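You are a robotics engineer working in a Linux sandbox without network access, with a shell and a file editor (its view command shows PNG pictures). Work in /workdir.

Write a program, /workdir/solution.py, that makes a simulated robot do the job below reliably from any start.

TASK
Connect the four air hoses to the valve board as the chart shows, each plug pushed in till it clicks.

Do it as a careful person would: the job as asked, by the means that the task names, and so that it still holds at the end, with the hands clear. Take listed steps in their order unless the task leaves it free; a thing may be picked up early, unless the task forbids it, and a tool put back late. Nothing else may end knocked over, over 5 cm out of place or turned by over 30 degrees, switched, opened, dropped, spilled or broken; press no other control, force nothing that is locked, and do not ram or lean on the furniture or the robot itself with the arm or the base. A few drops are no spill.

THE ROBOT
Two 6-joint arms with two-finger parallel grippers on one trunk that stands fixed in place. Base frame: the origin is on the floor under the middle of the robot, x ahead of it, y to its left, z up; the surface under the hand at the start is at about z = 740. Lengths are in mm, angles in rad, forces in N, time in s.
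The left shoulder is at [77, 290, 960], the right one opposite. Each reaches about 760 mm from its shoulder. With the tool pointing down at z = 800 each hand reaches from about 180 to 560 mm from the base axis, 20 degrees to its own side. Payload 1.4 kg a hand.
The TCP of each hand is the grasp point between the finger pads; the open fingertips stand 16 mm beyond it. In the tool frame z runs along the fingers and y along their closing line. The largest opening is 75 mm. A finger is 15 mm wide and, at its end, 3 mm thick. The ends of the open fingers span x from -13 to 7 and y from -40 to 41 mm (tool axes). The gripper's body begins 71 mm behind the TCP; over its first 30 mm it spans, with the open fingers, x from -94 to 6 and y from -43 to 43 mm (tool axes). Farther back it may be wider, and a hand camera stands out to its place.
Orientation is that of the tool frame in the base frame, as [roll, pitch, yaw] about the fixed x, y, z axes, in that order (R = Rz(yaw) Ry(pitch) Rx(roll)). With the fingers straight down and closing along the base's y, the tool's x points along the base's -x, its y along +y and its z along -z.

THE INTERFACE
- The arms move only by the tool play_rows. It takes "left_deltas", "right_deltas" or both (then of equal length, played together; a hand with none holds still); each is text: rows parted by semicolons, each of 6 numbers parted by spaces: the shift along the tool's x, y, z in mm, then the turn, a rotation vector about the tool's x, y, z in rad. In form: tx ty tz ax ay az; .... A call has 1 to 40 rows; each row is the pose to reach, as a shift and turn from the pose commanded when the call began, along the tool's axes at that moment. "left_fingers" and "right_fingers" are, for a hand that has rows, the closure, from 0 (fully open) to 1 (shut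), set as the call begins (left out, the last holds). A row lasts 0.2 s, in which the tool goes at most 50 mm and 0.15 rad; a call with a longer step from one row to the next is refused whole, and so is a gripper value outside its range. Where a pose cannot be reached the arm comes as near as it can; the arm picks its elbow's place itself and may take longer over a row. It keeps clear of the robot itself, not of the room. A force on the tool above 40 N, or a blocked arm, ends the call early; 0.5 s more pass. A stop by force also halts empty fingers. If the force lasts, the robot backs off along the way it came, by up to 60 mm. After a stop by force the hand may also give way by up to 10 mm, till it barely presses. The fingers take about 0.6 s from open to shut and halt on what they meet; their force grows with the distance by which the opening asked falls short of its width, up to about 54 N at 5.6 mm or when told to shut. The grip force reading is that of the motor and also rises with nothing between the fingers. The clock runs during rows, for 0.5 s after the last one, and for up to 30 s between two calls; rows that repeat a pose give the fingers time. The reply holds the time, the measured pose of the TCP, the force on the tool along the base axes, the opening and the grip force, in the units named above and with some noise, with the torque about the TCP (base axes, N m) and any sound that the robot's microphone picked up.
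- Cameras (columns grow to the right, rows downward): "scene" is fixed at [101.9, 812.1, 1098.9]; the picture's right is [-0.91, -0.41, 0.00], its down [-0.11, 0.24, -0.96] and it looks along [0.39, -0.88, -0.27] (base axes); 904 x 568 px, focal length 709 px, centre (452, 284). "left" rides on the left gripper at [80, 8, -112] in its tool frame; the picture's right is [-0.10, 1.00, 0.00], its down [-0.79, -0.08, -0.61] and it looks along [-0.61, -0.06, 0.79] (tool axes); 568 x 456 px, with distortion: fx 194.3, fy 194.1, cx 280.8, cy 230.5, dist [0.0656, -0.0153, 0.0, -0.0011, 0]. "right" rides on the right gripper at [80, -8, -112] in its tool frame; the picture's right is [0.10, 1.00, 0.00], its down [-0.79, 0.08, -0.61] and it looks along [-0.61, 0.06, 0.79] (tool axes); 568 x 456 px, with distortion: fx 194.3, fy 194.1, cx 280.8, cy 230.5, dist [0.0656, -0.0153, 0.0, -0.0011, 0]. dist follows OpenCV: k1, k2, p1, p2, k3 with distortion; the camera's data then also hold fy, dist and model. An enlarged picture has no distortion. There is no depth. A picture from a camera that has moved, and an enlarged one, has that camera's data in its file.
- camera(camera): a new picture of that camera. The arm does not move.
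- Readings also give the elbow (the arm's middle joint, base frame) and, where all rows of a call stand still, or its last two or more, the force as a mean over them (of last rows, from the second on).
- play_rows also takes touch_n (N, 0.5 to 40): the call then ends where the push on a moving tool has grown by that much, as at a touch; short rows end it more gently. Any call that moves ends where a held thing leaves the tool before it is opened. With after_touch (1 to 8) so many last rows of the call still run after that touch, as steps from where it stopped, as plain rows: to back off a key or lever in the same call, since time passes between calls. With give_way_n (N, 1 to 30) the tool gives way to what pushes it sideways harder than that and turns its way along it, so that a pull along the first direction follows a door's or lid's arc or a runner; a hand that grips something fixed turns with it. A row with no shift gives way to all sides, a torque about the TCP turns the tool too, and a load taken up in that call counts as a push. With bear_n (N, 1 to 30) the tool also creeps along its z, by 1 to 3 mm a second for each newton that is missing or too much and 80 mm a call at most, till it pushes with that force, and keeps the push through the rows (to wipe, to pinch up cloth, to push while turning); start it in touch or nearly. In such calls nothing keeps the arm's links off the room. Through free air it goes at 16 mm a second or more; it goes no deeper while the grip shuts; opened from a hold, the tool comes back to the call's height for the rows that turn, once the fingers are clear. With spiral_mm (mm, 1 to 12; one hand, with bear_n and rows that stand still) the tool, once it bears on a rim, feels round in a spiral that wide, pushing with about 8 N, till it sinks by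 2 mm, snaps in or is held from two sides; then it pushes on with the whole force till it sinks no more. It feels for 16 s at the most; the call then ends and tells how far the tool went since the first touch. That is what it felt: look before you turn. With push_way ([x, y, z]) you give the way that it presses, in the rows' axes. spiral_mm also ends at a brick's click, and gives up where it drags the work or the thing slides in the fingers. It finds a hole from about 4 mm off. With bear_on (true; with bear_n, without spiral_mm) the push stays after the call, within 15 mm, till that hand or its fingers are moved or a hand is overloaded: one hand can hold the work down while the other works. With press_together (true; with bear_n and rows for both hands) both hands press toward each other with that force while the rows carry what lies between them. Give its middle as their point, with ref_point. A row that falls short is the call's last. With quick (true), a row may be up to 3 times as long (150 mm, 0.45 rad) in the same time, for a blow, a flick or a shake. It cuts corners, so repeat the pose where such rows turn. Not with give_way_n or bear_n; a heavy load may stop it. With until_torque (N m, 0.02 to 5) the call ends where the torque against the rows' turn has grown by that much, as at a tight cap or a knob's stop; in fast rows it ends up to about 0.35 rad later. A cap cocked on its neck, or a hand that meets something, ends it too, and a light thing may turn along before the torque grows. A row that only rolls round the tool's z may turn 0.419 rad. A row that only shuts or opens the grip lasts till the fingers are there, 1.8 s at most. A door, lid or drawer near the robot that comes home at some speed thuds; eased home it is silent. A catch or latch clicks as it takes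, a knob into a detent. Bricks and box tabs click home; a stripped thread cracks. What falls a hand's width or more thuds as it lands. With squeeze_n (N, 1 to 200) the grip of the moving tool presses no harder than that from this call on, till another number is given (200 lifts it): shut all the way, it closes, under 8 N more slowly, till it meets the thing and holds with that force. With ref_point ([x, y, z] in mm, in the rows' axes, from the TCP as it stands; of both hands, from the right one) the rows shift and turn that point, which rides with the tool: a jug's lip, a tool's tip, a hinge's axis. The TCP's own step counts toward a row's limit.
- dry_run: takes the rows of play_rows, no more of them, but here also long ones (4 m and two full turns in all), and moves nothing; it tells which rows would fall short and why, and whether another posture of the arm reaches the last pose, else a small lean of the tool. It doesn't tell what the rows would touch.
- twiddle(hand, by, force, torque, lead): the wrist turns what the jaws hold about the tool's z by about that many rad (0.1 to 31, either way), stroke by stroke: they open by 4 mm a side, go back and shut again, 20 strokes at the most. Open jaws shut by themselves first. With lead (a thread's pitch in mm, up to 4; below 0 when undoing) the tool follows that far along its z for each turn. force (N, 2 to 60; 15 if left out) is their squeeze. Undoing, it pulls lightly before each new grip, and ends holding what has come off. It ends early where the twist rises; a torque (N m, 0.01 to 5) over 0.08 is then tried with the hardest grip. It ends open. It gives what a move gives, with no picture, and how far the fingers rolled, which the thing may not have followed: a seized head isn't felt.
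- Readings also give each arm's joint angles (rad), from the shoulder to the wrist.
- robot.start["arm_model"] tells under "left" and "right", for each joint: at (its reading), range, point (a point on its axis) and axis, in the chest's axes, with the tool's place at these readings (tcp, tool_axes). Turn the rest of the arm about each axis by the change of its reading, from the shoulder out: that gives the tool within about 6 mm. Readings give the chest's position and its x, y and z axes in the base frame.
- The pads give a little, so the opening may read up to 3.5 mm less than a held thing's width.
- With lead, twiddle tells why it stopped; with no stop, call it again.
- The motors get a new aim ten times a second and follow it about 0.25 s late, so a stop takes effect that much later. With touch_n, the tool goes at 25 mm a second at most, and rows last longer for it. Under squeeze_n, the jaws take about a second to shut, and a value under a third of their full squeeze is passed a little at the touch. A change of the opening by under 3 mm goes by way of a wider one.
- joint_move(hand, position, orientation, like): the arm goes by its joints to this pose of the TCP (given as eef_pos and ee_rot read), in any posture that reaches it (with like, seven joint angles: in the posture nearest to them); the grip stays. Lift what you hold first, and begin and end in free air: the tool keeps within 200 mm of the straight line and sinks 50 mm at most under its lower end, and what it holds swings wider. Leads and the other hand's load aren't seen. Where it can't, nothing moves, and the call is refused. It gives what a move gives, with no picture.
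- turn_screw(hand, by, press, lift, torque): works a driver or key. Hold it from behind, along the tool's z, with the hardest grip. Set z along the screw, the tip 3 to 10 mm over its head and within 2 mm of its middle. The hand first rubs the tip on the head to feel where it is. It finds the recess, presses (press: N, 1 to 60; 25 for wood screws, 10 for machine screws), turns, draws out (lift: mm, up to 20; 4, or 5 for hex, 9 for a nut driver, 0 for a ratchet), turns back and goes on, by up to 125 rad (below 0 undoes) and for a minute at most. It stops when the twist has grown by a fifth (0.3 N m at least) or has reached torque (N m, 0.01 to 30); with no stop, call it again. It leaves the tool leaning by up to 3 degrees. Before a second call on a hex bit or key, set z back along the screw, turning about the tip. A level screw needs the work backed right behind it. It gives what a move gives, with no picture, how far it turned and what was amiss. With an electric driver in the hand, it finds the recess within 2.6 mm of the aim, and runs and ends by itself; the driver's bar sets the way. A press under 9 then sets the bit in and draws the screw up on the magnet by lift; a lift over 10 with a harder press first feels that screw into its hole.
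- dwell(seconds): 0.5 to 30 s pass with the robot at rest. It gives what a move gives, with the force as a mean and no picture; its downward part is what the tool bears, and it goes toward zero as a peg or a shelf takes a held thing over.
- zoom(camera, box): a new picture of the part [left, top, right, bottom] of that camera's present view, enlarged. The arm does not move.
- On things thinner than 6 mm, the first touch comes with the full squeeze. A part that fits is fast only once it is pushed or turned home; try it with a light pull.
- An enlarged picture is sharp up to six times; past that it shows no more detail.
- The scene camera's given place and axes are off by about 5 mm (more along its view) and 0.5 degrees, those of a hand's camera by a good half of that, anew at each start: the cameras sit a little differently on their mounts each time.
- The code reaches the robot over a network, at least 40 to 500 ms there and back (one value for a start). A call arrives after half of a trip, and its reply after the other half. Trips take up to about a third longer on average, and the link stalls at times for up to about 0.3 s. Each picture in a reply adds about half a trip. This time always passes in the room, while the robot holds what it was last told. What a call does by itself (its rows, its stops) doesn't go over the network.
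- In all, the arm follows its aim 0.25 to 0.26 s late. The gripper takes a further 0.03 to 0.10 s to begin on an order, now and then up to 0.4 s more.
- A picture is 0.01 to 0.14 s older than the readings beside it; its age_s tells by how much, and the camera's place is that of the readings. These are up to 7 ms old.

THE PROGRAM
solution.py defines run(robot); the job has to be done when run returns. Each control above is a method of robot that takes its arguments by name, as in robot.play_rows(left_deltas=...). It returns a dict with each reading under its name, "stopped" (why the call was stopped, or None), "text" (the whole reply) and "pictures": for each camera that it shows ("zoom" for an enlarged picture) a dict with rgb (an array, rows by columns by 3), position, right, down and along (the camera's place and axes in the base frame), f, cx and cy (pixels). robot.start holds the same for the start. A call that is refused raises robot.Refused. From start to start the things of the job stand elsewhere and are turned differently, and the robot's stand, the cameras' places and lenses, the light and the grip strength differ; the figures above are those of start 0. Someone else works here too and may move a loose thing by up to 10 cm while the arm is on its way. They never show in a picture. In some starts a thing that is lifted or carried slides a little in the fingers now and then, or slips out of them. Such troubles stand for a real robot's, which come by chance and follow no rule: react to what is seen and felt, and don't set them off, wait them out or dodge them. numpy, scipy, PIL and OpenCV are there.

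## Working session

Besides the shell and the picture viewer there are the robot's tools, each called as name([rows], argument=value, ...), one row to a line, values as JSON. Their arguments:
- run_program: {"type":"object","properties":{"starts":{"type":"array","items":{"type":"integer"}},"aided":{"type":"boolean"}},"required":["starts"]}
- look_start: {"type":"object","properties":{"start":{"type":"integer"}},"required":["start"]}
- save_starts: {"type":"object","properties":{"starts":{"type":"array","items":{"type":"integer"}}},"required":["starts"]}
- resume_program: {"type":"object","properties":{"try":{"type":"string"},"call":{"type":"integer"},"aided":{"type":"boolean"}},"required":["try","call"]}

Start 0 reads:
clock: 0.0
left_eef_pos: [311.0, 118.3, 996.7]
left_ee_rot: [-3.129, 0.002, 3.128]
left_contact_force: [-0.1, -0.6, -0.3]
left_ft_torque: [-0.01, -0.01, 0.0]
left_finger_gap: 75.1
left_gripper_force: 0.1
left_joint angles: [0.548, 0.283, 0.0, 1.435, 1.415, 1.56, 0.534]
left_elbow: [140.0, 251.1, 1213.9]
right_eef_pos: [300.6, -140.2, 995.5]
right_ee_rot: [3.131, -0.007, -3.128]
right_contact_force: [0.0, 0.0, -0.6]
right_ft_torque: [0.01, 0.0, 0.0]
right_finger_gap: 75.1
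right_gripper_force: 0.0
right_joint angles: [0.508, 0.211, 0.0, 1.531, 1.401, 1.559, 0.492]
right_elbow: [126.3, -262.9, 1218.0]
chest position: [-0.1, -0.0, 959.9]
chest axes: [[1.0, -0.0004, 0.0], [0.0004, 1.0, 0.0], [0.0, 0.0, 1.0]]
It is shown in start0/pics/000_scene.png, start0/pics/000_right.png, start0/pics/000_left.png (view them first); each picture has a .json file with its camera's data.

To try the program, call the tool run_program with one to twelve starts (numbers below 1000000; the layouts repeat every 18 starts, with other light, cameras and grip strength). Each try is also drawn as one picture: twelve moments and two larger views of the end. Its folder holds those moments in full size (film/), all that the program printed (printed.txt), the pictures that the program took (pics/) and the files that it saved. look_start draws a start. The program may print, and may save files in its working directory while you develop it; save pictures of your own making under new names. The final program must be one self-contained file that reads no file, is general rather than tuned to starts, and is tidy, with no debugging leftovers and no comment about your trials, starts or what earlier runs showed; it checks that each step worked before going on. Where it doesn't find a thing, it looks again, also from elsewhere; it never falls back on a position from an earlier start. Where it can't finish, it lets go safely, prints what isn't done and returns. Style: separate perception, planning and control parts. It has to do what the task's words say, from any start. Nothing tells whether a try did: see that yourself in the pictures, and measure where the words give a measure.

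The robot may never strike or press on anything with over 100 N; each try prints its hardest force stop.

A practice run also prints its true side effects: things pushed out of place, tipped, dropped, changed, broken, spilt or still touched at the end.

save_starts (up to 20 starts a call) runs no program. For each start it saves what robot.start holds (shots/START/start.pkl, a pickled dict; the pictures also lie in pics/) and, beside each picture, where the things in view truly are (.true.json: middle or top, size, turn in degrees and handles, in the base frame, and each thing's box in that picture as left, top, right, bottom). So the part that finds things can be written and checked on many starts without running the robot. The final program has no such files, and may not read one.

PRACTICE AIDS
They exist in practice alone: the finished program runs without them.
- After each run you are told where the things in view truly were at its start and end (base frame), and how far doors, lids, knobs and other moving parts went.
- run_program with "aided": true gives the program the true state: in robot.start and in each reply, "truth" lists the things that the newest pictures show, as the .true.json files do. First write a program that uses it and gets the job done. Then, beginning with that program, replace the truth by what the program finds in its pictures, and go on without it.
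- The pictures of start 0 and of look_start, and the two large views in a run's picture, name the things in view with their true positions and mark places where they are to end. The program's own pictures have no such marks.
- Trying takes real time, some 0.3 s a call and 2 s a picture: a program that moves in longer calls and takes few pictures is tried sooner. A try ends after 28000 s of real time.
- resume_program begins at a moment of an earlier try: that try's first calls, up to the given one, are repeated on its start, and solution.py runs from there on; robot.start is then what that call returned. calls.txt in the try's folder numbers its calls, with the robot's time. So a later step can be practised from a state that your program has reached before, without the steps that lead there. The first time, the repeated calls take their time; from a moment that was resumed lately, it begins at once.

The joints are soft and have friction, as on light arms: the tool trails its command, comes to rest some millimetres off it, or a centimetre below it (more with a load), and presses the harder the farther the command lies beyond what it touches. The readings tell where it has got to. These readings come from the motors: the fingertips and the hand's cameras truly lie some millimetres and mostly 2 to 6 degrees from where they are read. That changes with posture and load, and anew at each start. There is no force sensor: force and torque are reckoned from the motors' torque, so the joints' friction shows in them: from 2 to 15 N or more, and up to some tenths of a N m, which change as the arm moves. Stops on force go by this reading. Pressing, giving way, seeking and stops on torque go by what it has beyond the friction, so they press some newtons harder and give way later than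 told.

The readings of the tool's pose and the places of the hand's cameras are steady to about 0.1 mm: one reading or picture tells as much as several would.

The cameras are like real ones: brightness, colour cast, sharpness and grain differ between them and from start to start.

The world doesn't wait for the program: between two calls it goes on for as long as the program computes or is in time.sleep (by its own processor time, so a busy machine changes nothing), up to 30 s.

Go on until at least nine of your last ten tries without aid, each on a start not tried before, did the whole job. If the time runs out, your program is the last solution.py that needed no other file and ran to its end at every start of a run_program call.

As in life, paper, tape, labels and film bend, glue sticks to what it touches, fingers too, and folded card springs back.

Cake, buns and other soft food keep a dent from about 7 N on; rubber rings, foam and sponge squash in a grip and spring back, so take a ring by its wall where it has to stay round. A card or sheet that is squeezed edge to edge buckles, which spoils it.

```bash
cd /workdir; ls -laR . | head -50; cat start0/pics/*.json; nproc; free -g; python3 -c "import cv2, scipy, numpy; print(cv2.__version__, scipy.__version__, numpy.__version__)"
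```

```text
.:
total 16
drwxr-xr-x  4 agent agent 4096 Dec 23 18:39 .
drwxr-xr-x 22 root  root  4096 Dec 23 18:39 ..
drwxr-xr-x  2 agent agent 4096 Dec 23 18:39 pics
drwxr-xr-x  3 agent agent 4096 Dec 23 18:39 start0

./pics:
total 8
drwxr-xr-x 2 agent agent 4096 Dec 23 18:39 .
drwxr-xr-x 4 agent agent 4096 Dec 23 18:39 ..

./start0:
total 12
drwxr-xr-x 3 agent agent 4096 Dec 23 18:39 .
drwxr-xr-x 4 agent agent 4096 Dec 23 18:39 ..
drwxr-xr-x 2 agent agent 4096 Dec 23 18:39 pics

./start0/pics:
total 1564
drwxr-xr-x 2 agent agent   4096 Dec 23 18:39 .
drwxr-xr-x 3 agent agent   4096 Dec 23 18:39 ..
-rw-r--r-- 1 agent agent    274 Jan  1  1970 000_left.json
-rw-r--r-- 1 agent agent 367512 Jan  1  1970 000_left.png
-rw-r--r-- 1 agent agent    272 Jan  1  1970 000_right.json
-rw-r--r-- 1 agent agent 436304 Jan  1  1970 000_right.png
-rw-r--r-- 1 agent agent    196 Jan  1  1970 000_scene.json
-rw-r--r-- 1 agent agent 773890 Jan  1  1970 000_scene.png
{"position": [231.2, 128.9, 1107.7], "right": [0.1136, 0.9934, -0.0122], "down": [0.7844, -0.0822, 0.6147], "along": [0.6096, -0.0795, -0.7887], "f": 194.3, "cx": 280.8, "cy": 230.5, "fy": 194.1, "dist": [0.0656, -0.0153, 0.0, -0.0011, 0], "model": "radial", "age_s": 0.037}{"position": [222.1, -150.2, 1106.6], "right": [-0.1097, 0.9939, 0.012], "down": [0.7898, 0.0798, 0.6081], "along": [0.6034, 0.0762, -0.7937], "f": 194.3, "cx": 280.8, "cy": 230.5, "fy": 194.1, "dist": [0.0656, -0.0153, 0.0, -0.0011, 0], "model": "radial", "age_s": 0.019}{"position": [101.9, 812.1, 1098.9], "right": [-0.9133, -0.4073, 0.0], "down": [-0.108, 0.2421, -0.9642], "along": [0.3927, -0.8806, -0.2651], "f": 708.9, "cx": 452.0, "cy": 284.0, "age_s": 0.123}2
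               total        used        free      shared  buff/cache   available
Mem:               3           0           3           0           0           3
Swap:              0           0           0
4.12.0 1.16.1 2.3.5
```

View /workdir/start0/pics/000_scene.png

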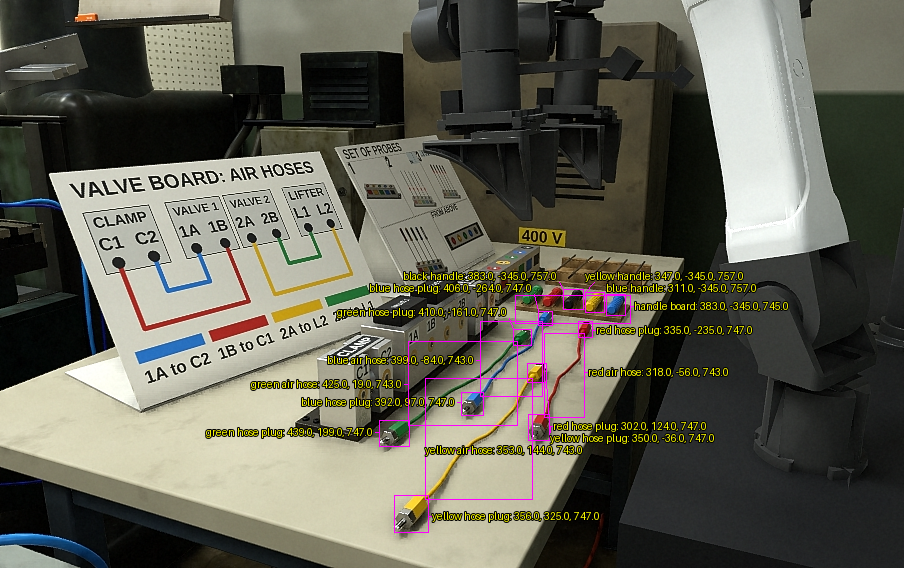

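View /workdir/start0/pics/000_left.png

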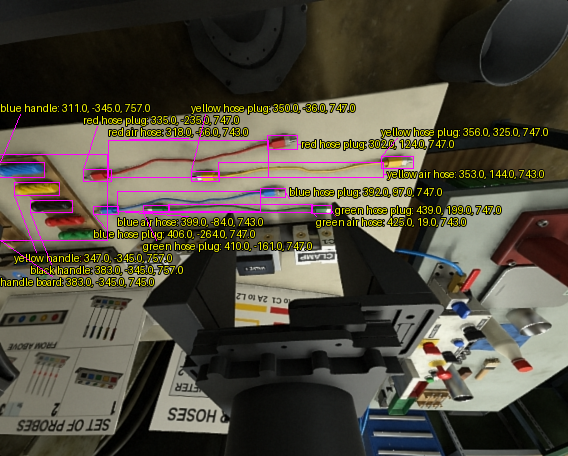

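View /workdir/start0/pics/000_right.png

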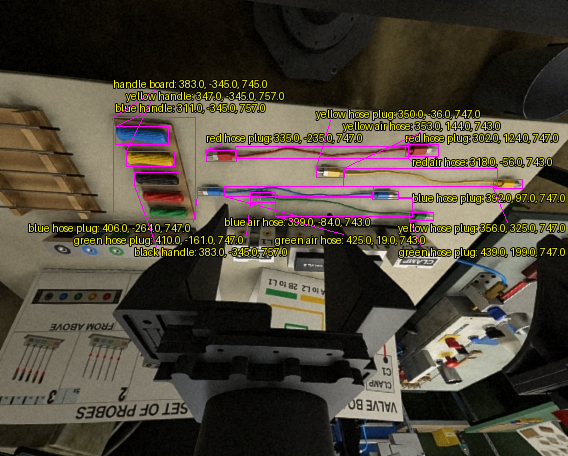

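save_starts(starts=[0,1,2,3,4,5,6,7,8,9,10,11,12,13,14,15,16,17])

```text
shots/0: start.pkl, pics/000_scene.true.json, pics/000_right.true.json, pics/000_left.true.json
shots/1: start.pkl, pics/000_scene.true.json, pics/000_right.true.json, pics/000_left.true.json
shots/2: start.pkl, pics/000_scene.true.json, pics/000_right.true.json, pics/000_left.true.json
shots/3: start.pkl, pics/000_scene.true.json, pics/000_right.true.json, pics/000_left.true.json
shots/4: start.pkl, pics/000_scene.true.json, pics/000_right.true.json, pics/000_left.true.json
shots/5: start.pkl, pics/000_scene.true.json, pics/000_right.true.json, pics/000_left.true.json
shots/6: start.pkl, pics/000_scene.true.json, pics/000_right.true.json, pics/000_left.true.json
shots/7: start.pkl, pics/000_scene.true.json, pics/000_right.true.json, pics/000_left.true.json
shots/8: start.pkl, pics/000_scene.true.json, pics/000_right.true.json, pics/000_left.true.json
shots/9: start.pkl, pics/000_scene.true.json, pics/000_right.true.json, pics/000_left.true.json
shots/10: start.pkl, pics/000_scene.true.json, pics/000_right.true.json, pics/000_left.true.json
shots/11: start.pkl, pics/000_scene.true.json, pics/000_right.true.json, pics/000_left.true.json
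shots/12: start.pkl, pics/000_scene.true.json, pics/000_right.true.json, pics/000_left.true.json
shots/13: start.pkl, pics/000_scene.true.json, pics/000_right.true.json, pics/000_left.true.json
shots/14: start.pkl, pics/000_scene.true.json, pics/000_right.true.json, pics/000_left.true.json
shots/15: start.pkl, pics/000_scene.true.json, pics/000_right.true.json, pics/000_left.true.json
shots/16: start.pkl, pics/000_scene.true.json, pics/000_right.true.json, pics/000_left.true.json
shots/17: start.pkl, pics/000_scene.true.json, pics/000_right.true.json, pics/000_left.true.json
```

```bash
cd /workdir; ls shots/0 shots/0/pics; cat shots/0/pics/000_scene.true.json; python3 -c "
import pickle
d=pickle.load(open('shots/0/start.pkl','rb'))
for k,v in d.items():
    if k=='pictures':
        for c,p in v.items(): print(c,{kk:(vv if kk!='rgb' else vv.shape) for kk,vv in p.items()})
    else: print(k,repr(v))
"
```

```text
shots/0:
pics
start.pkl

shots/0/pics:
000_left.json
000_left.png
000_left.true.json
000_right.json
000_right.png
000_right.true.json
000_scene.json
000_scene.png
000_scene.true.json
{"time_s": 0.0, "things": [{"name": "blue air hose", "centre": [399.0, -84.0, 743.0], "corners": [[405.0, -238.0, 747.0], [405.0, -238.0, 747.0], [393.0, 71.0, 747.0], [393.0, 71.0, 747.0]], "top_z": 747.0, "box": [480, 321, 542, 396]}, {"name": "blue hose plug", "centre": [392.0, 97.0, 747.0], "size": [15.0, 17.0, 43.0], "yaw": 84.0, "tilt": 90, "foot_top_z": [740.0, 755.0], "box": [461, 392, 483, 415]}, {"name": "blue hose plug", "centre": [406.0, -264.0, 747.0], "size": [15.0, 17.0, 43.0], "yaw": 81.0, "tilt": 90, "foot_top_z": [740.0, 755.0], "box": [538, 311, 552, 325]}, {"name": "red air hose", "centre": [318.0, -56.0, 743.0], "corners": [[332.0, -210.0, 747.0], [332.0, -210.0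, 747.0], [304.0, 99.0, 747.0], [304.0, 99.0, 747.0]], "top_z": 747.0, "box": [544, 333, 584, 417]}, {"name": "red hose plug", "centre": [302.0, 124.0, 747.0], "size": [15.0, 17.0, 43.0], "yaw": 97.0, "tilt": 90, "foot_top_z": [740.0, 755.0], "box": [528, 414, 549, 440]}, {"name": "red hose plug", "centre": [335.0, -235.0, 747.0], "size": [15.0, 17.0, 43.0], "yaw": 78.0, "tilt": 90, "foot_top_z": [740.0, 755.0], "box": [578, 321, 592, 337]}, {"name": "yellow air hose", "centre": [353.0, 144.0, 743.0], "corners": [[350.0, -11.0, 747.0], [356.0, 299.0, 747.0], [356.0, 299.0, 747.0], [350.0, -11.0, 747.0]], "top_z": 747.0, "box": [425, 378, 532, 499]}, {"name": "yellow hose plug", "centre": [356.0, 325.0, 747.0], "size": [15.0, 17.0, 43.0], "yaw": 79.0, "tilt": 90, "foot_top_z": [740.0, 755.0], "box": [394, 495, 428, 532]}, {"name": "yellow hose plug", "centre": [350.0, -36.0, 747.0], "size": [15.0, 17.0, 43.0], "yaw": 78.0, "tilt": 90, "foot_top_z": [740.0, 755.0], "box": [527, 363, 546, 382]}, {"name": "green air hose", "centre": [425.0, 19.0, 743.0], "corners": [[412.0, -135.0, 747.0], [437.0, 174.0, 747.0], [437.0, 174.0, 747.0], [412.0, -135.0, 747.0]], "top_z": 747.0, "box": [408, 341, 517, 425]}, {"name": "green hose plug", "centre": [439.0, 199.0, 747.0], "size": [15.0, 17.0, 43.0], "yaw": 71.0, "tilt": 90, "foot_top_z": [740.0, 755.0], "box": [379, 420, 409, 446]}, {"name": "green hose plug", "centre": [410.0, -161.0, 747.0], "size": [15.0, 17.0, 43.0], "yaw": 83.0, "tilt": 90, "foot_top_z": [740.0, 755.0], "box": [513, 329, 531, 345]}, {"name": "blue handle", "centre": [311.0, -345.0, 757.0], "size": [18.0, 18.0, 66.0], "yaw": 84.0, "tilt": 90, "foot_top_z": [748.0, 766.0], "box": [606, 294, 625, 315]}, {"name": "yellow handle", "centre": [347.0, -345.0, 757.0], "size":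 [18.0, 18.0, 66.0], "yaw": 84.0, "tilt": 90, "foot_top_z": [748.0, 766.0], "box": [585, 292, 604, 312]}, {"name": "black handle", "centre": [383.0, -345.0, 757.0], "size": [18.0, 18.0, 66.0], "yaw": 84.0, "tilt": 90, "foot_top_z": [748.0, 766.0], "box": [563, 289, 583, 309]}, {"name": "handle board", "centre": [383.0, -345.0, 745.0], "size": [84.0, 180.0, 11.0], "yaw": -90.0, "tilt": 0, "foot_top_z": [740.0, 751.0], "box": [515, 295, 630, 323]}]}stopped None
text 'clock: 0.0\nleft_eef_pos: [311.0, 118.3, 996.7]\nleft_ee_rot: [-3.129, 0.002, 3.128]\nleft_contact_force: [-0.1, -0.6, -0.3]\nleft_ft_torque: [-0.01, -0.01, 0.0]\nleft_finger_gap: 75.1\nleft_gripper_force: 0.1\nleft_joint angles: [0.548, 0.283, 0.0, 1.435, 1.415, 1.56, 0.534]\nleft_elbow: [140.0, 251.1, 1213.9]\nright_eef_pos: [300.6, -140.2, 995.5]\nright_ee_rot: [3.131, -0.007, -3.128]\nright_contact_force: [0.0, 0.0, -0.6]\nright_ft_torque: [0.01, 0.0, 0.0]\nright_finger_gap: 75.1\nright_gripper_force: 0.0\nright_joint angles: [0.508, 0.211, 0.0, 1.531, 1.401, 1.559, 0.492]\nright_elbow: [126.3, -262.9, 1218.0]\nchest position: [-0.1, -0.0, 959.9]\nchest axes: [[1.0, -0.0004, 0.0], [0.0004, 1.0, 0.0], [0.0, 0.0, 1.0]]'
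clock 0.0
left_eef_pos [311.0, 118.3, 996.7]
left_ee_rot [-3.129, 0.002, 3.128]
left_contact_force [-0.1, -0.6, -0.3]
left_ft_torque [-0.01, -0.01, 0.0]
left_finger_gap 75.1
left_gripper_force 0.1
left_joint angles [0.548, 0.283, 0.0, 1.435, 1.415, 1.56, 0.534]
left_elbow [140.0, 251.1, 1213.9]
right_eef_pos [300.6, -140.2, 995.5]
right_ee_rot [3.131, -0.007, -3.128]
right_contact_force [0.0, 0.0, -0.6]
right_ft_torque [0.01, 0.0, 0.0]
right_finger_gap 75.1
right_gripper_force 0.0
right_joint angles [0.508, 0.211, 0.0, 1.531, 1.401, 1.559, 0.492]
right_elbow [126.3, -262.9, 1218.0]
chest position [-0.1, -0.0, 959.9]
chest axes [[1.0, -0.0004, 0.0], [0.0004, 1.0, 0.0], [0.0, 0.0, 1.0]]
scene {'position': array([ 101.9,  812.1, 1098.9]), 'right': array([-0.9133, -0.4073,  0.    ]), 'down': array([-0.108 ,  0.2421, -0.9642]), 'along': array([ 0.3927, -0.8806, -0.2651]), 'f': 708.9, 'cx': 452.0, 'cy': 284.0, 'age_s': 0.123, 'rgb': (568, 904, 3)}
right {'position': array([ 222.1, -150.2, 1106.6]), 'right': array([-0.1097,  0.9939,  0.012 ]), 'down': array([0.7898, 0.0798, 0.6081]), 'along': array([ 0.6034,  0.0762, -0.7937]), 'f': 194.3, 'cx': 280.8, 'cy': 230.5, 'fy': 194.1, 'dist': array([ 0.0656, -0.0153,  0.    , -0.0011,  0.    ]), 'model': 'radial', 'age_s': 0.019, 'rgb': (456, 568, 3)}
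left {'position': array([ 231.2,  128.9, 1107.7]), 'right': array([ 0.1136,  0.9934, -0.0122]), 'down': array([ 0.7844, -0.0822,  0.6147]), 'along': array([ 0.6096, -0.0795, -0.7887]), 'f': 194.3, 'cx': 280.8, 'cy': 230.5, 'fy': 194.1, 'dist': array([ 0.0656, -0.0153,  0.    , -0.0011,  0.    ]), 'model': 'radial', 'age_s': 0.037, 'rgb': (456, 568, 3)}
arm_model {'left': {'at': [0.54838, 0.28292, 0.0, 1.43466, 1.41633, 1.56032, 0.53425], 'range': [[-2.58309, 3.01942], [-1.53589, 2.05949], [0.0, 0.0], [0.03491, 3.05433], [-1.53589, 1.53589], [0.03491, 3.10669], [-2.05949, 2.05949]], 'point': [[60.0, 300.0, -40.9], [77.1, 289.6, 0.0], [77.1, 289.6, 0.0], [139.9, 251.1, 253.5], [354.2, 120.2, 277.0], [388.5, 99.3, 203.3], [354.8, 119.5, 167.7]], 'axis': [[0.0, 0.0, -1.0], [0.5214, 0.8533, 0.0], [0.0, 0.0, 0.0], [0.5214, 0.8533, 0.0], [0.5214, 0.8533, 0.0], [0.8533, -0.5214, 0.0077], [-0.0011, 0.0129, 0.9999]], 'slides': [False, False, False, False, False, False, False], 'tcp': [310.9, 118.4, 36.7], 'tool_axes': [[-0.9999, 0.0142, -0.0013], [0.0142, 0.9998, -0.0129], [0.0011, -0.0129, -0.9999]]}, 'right': {'at': [0.50754, 0.21101, 0.0, 1.53083, 1.40098, 1.55788, 0.49288], 'range': [[-2.58309, 3.01942], [-1.53589, 2.05949], [0.0, 0.0], [0.03491, 3.05433], [-1.53589, 1.53589], [0.03491, 3.10669], [-2.05949, 2.05949]], 'point': [[60.0, -300.0, -40.9], [77.5, -290.3, 0.0], [77.5, -290.3, 0.0], [125.8, -263.4, 258.1], [345.7, -141.1, 275.6], [380.2, -122.0, 201.5], [345.4, -140.8, 166.3]], 'axis': [[0.0, 0.0, 1.0], [-0.486, 0.874, 0.0], [0.0, 0.0, 0.0], [-0.486, 0.874, 0.0], [-0.486, 0.874, 0.0], [-0.874, -0.486, 0.0012], [-0.0073, 0.0107, -0.9999]], 'slides': [False, False, False, False, False, False, False], 'tcp': [300.4, -140.0, 35.6], 'tool_axes': [[-0.9999, -0.0146, 0.0071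], [-0.0145, 0.9998, 0.0108], [-0.0073, 0.0107, -0.9999]]}}
```

```bash
cd /workdir; mkdir -p tmp; python3 -c "
import pickle, numpy as np
from PIL import Image
for g in range(3):
    ims=[]
    for s in range(g*6,g*6+6):
        d=pickle.load(open(f'shots/{s}/start.pkl','rb'))
        ims.append(d['pictures']['scene']['rgb'])
        print(s,d['pictures']['scene']['position'],d['pictures']['scene']['along'],d['pictures']['scene']['f'], ims[-1].shape)
    rows=[np.hstack(ims[i:i+2]) for i in (0,2,4)]
    Image.fromarray(np.vstack(rows)).save(f'tmp/scene_{g}.png')
"
```

```text
0 [ 101.9  812.1 1098.9] [ 0.3927 -0.8806 -0.2651] 708.9 (568, 904, 3)
1 [  91.   742.8 1086.4] [ 0.4057 -0.8818 -0.2406] 728.6 (568, 904, 3)
2 [  54.9  657.1 1086.1] [ 0.4022 -0.8845 -0.2366] 726.4 (568, 904, 3)
3 [ 232.3  831.1 1138.6] [ 0.1998 -0.9323 -0.3016] 722.6 (568, 904, 3)
4 [  99.1 -629.6 1382.3] [ 0.302   0.7454 -0.5943] 691.5 (568, 904, 3)
5 [  46.3  734.8 1146.5] [ 0.3699 -0.8779 -0.3042] 739.1 (568, 904, 3)
6 [  35.3 -679.9 1261.6] [ 0.3463  0.8273 -0.4424] 717.6 (568, 904, 3)
7 [  77.2  758.3 1168.4] [ 0.3177 -0.8939 -0.3162] 773.8 (568, 904, 3)
8 [ 176.5 -770.  1102.5] [ 0.2427  0.933  -0.2659] 707.6 (568, 904, 3)
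9 [ 143.8  789.6 1101.2] [ 0.3355 -0.906  -0.2581] 728.6 (568, 904, 3)
10 [ 4.0000e-01 -7.1230e+02  1.0638e+03] [ 0.4337  0.8765 -0.2087] 749.5 (568, 904, 3)
11 [ 195.  -652.9 1440.3] [ 0.2438  0.6956 -0.6758] 684.2 (568, 904, 3)
12 [ 204.3  871.3 1088.7] [ 0.2725 -0.9341 -0.2307] 765.9 (568, 904, 3)
13 [ -44.4  182.1 2120.4] [ 0.3613 -0.1374 -0.9223] 780.3 (568, 904, 3)
14 [  16.3  733.1 1144.2] [ 0.4261 -0.849  -0.3125] 709.9 (568, 904, 3)
15 [ 165.2  731.3 1362.2] [ 0.2807 -0.7948 -0.5381] 743.3 (568, 904, 3)
16 [ 254.3  783.8 1098.3] [ 0.1716 -0.9505 -0.2589] 717.7 (568, 904, 3)
17 [ 120.5  791.  1173. ] [ 0.3308 -0.8689 -0.3682] 654.9 (568, 904, 3)
```

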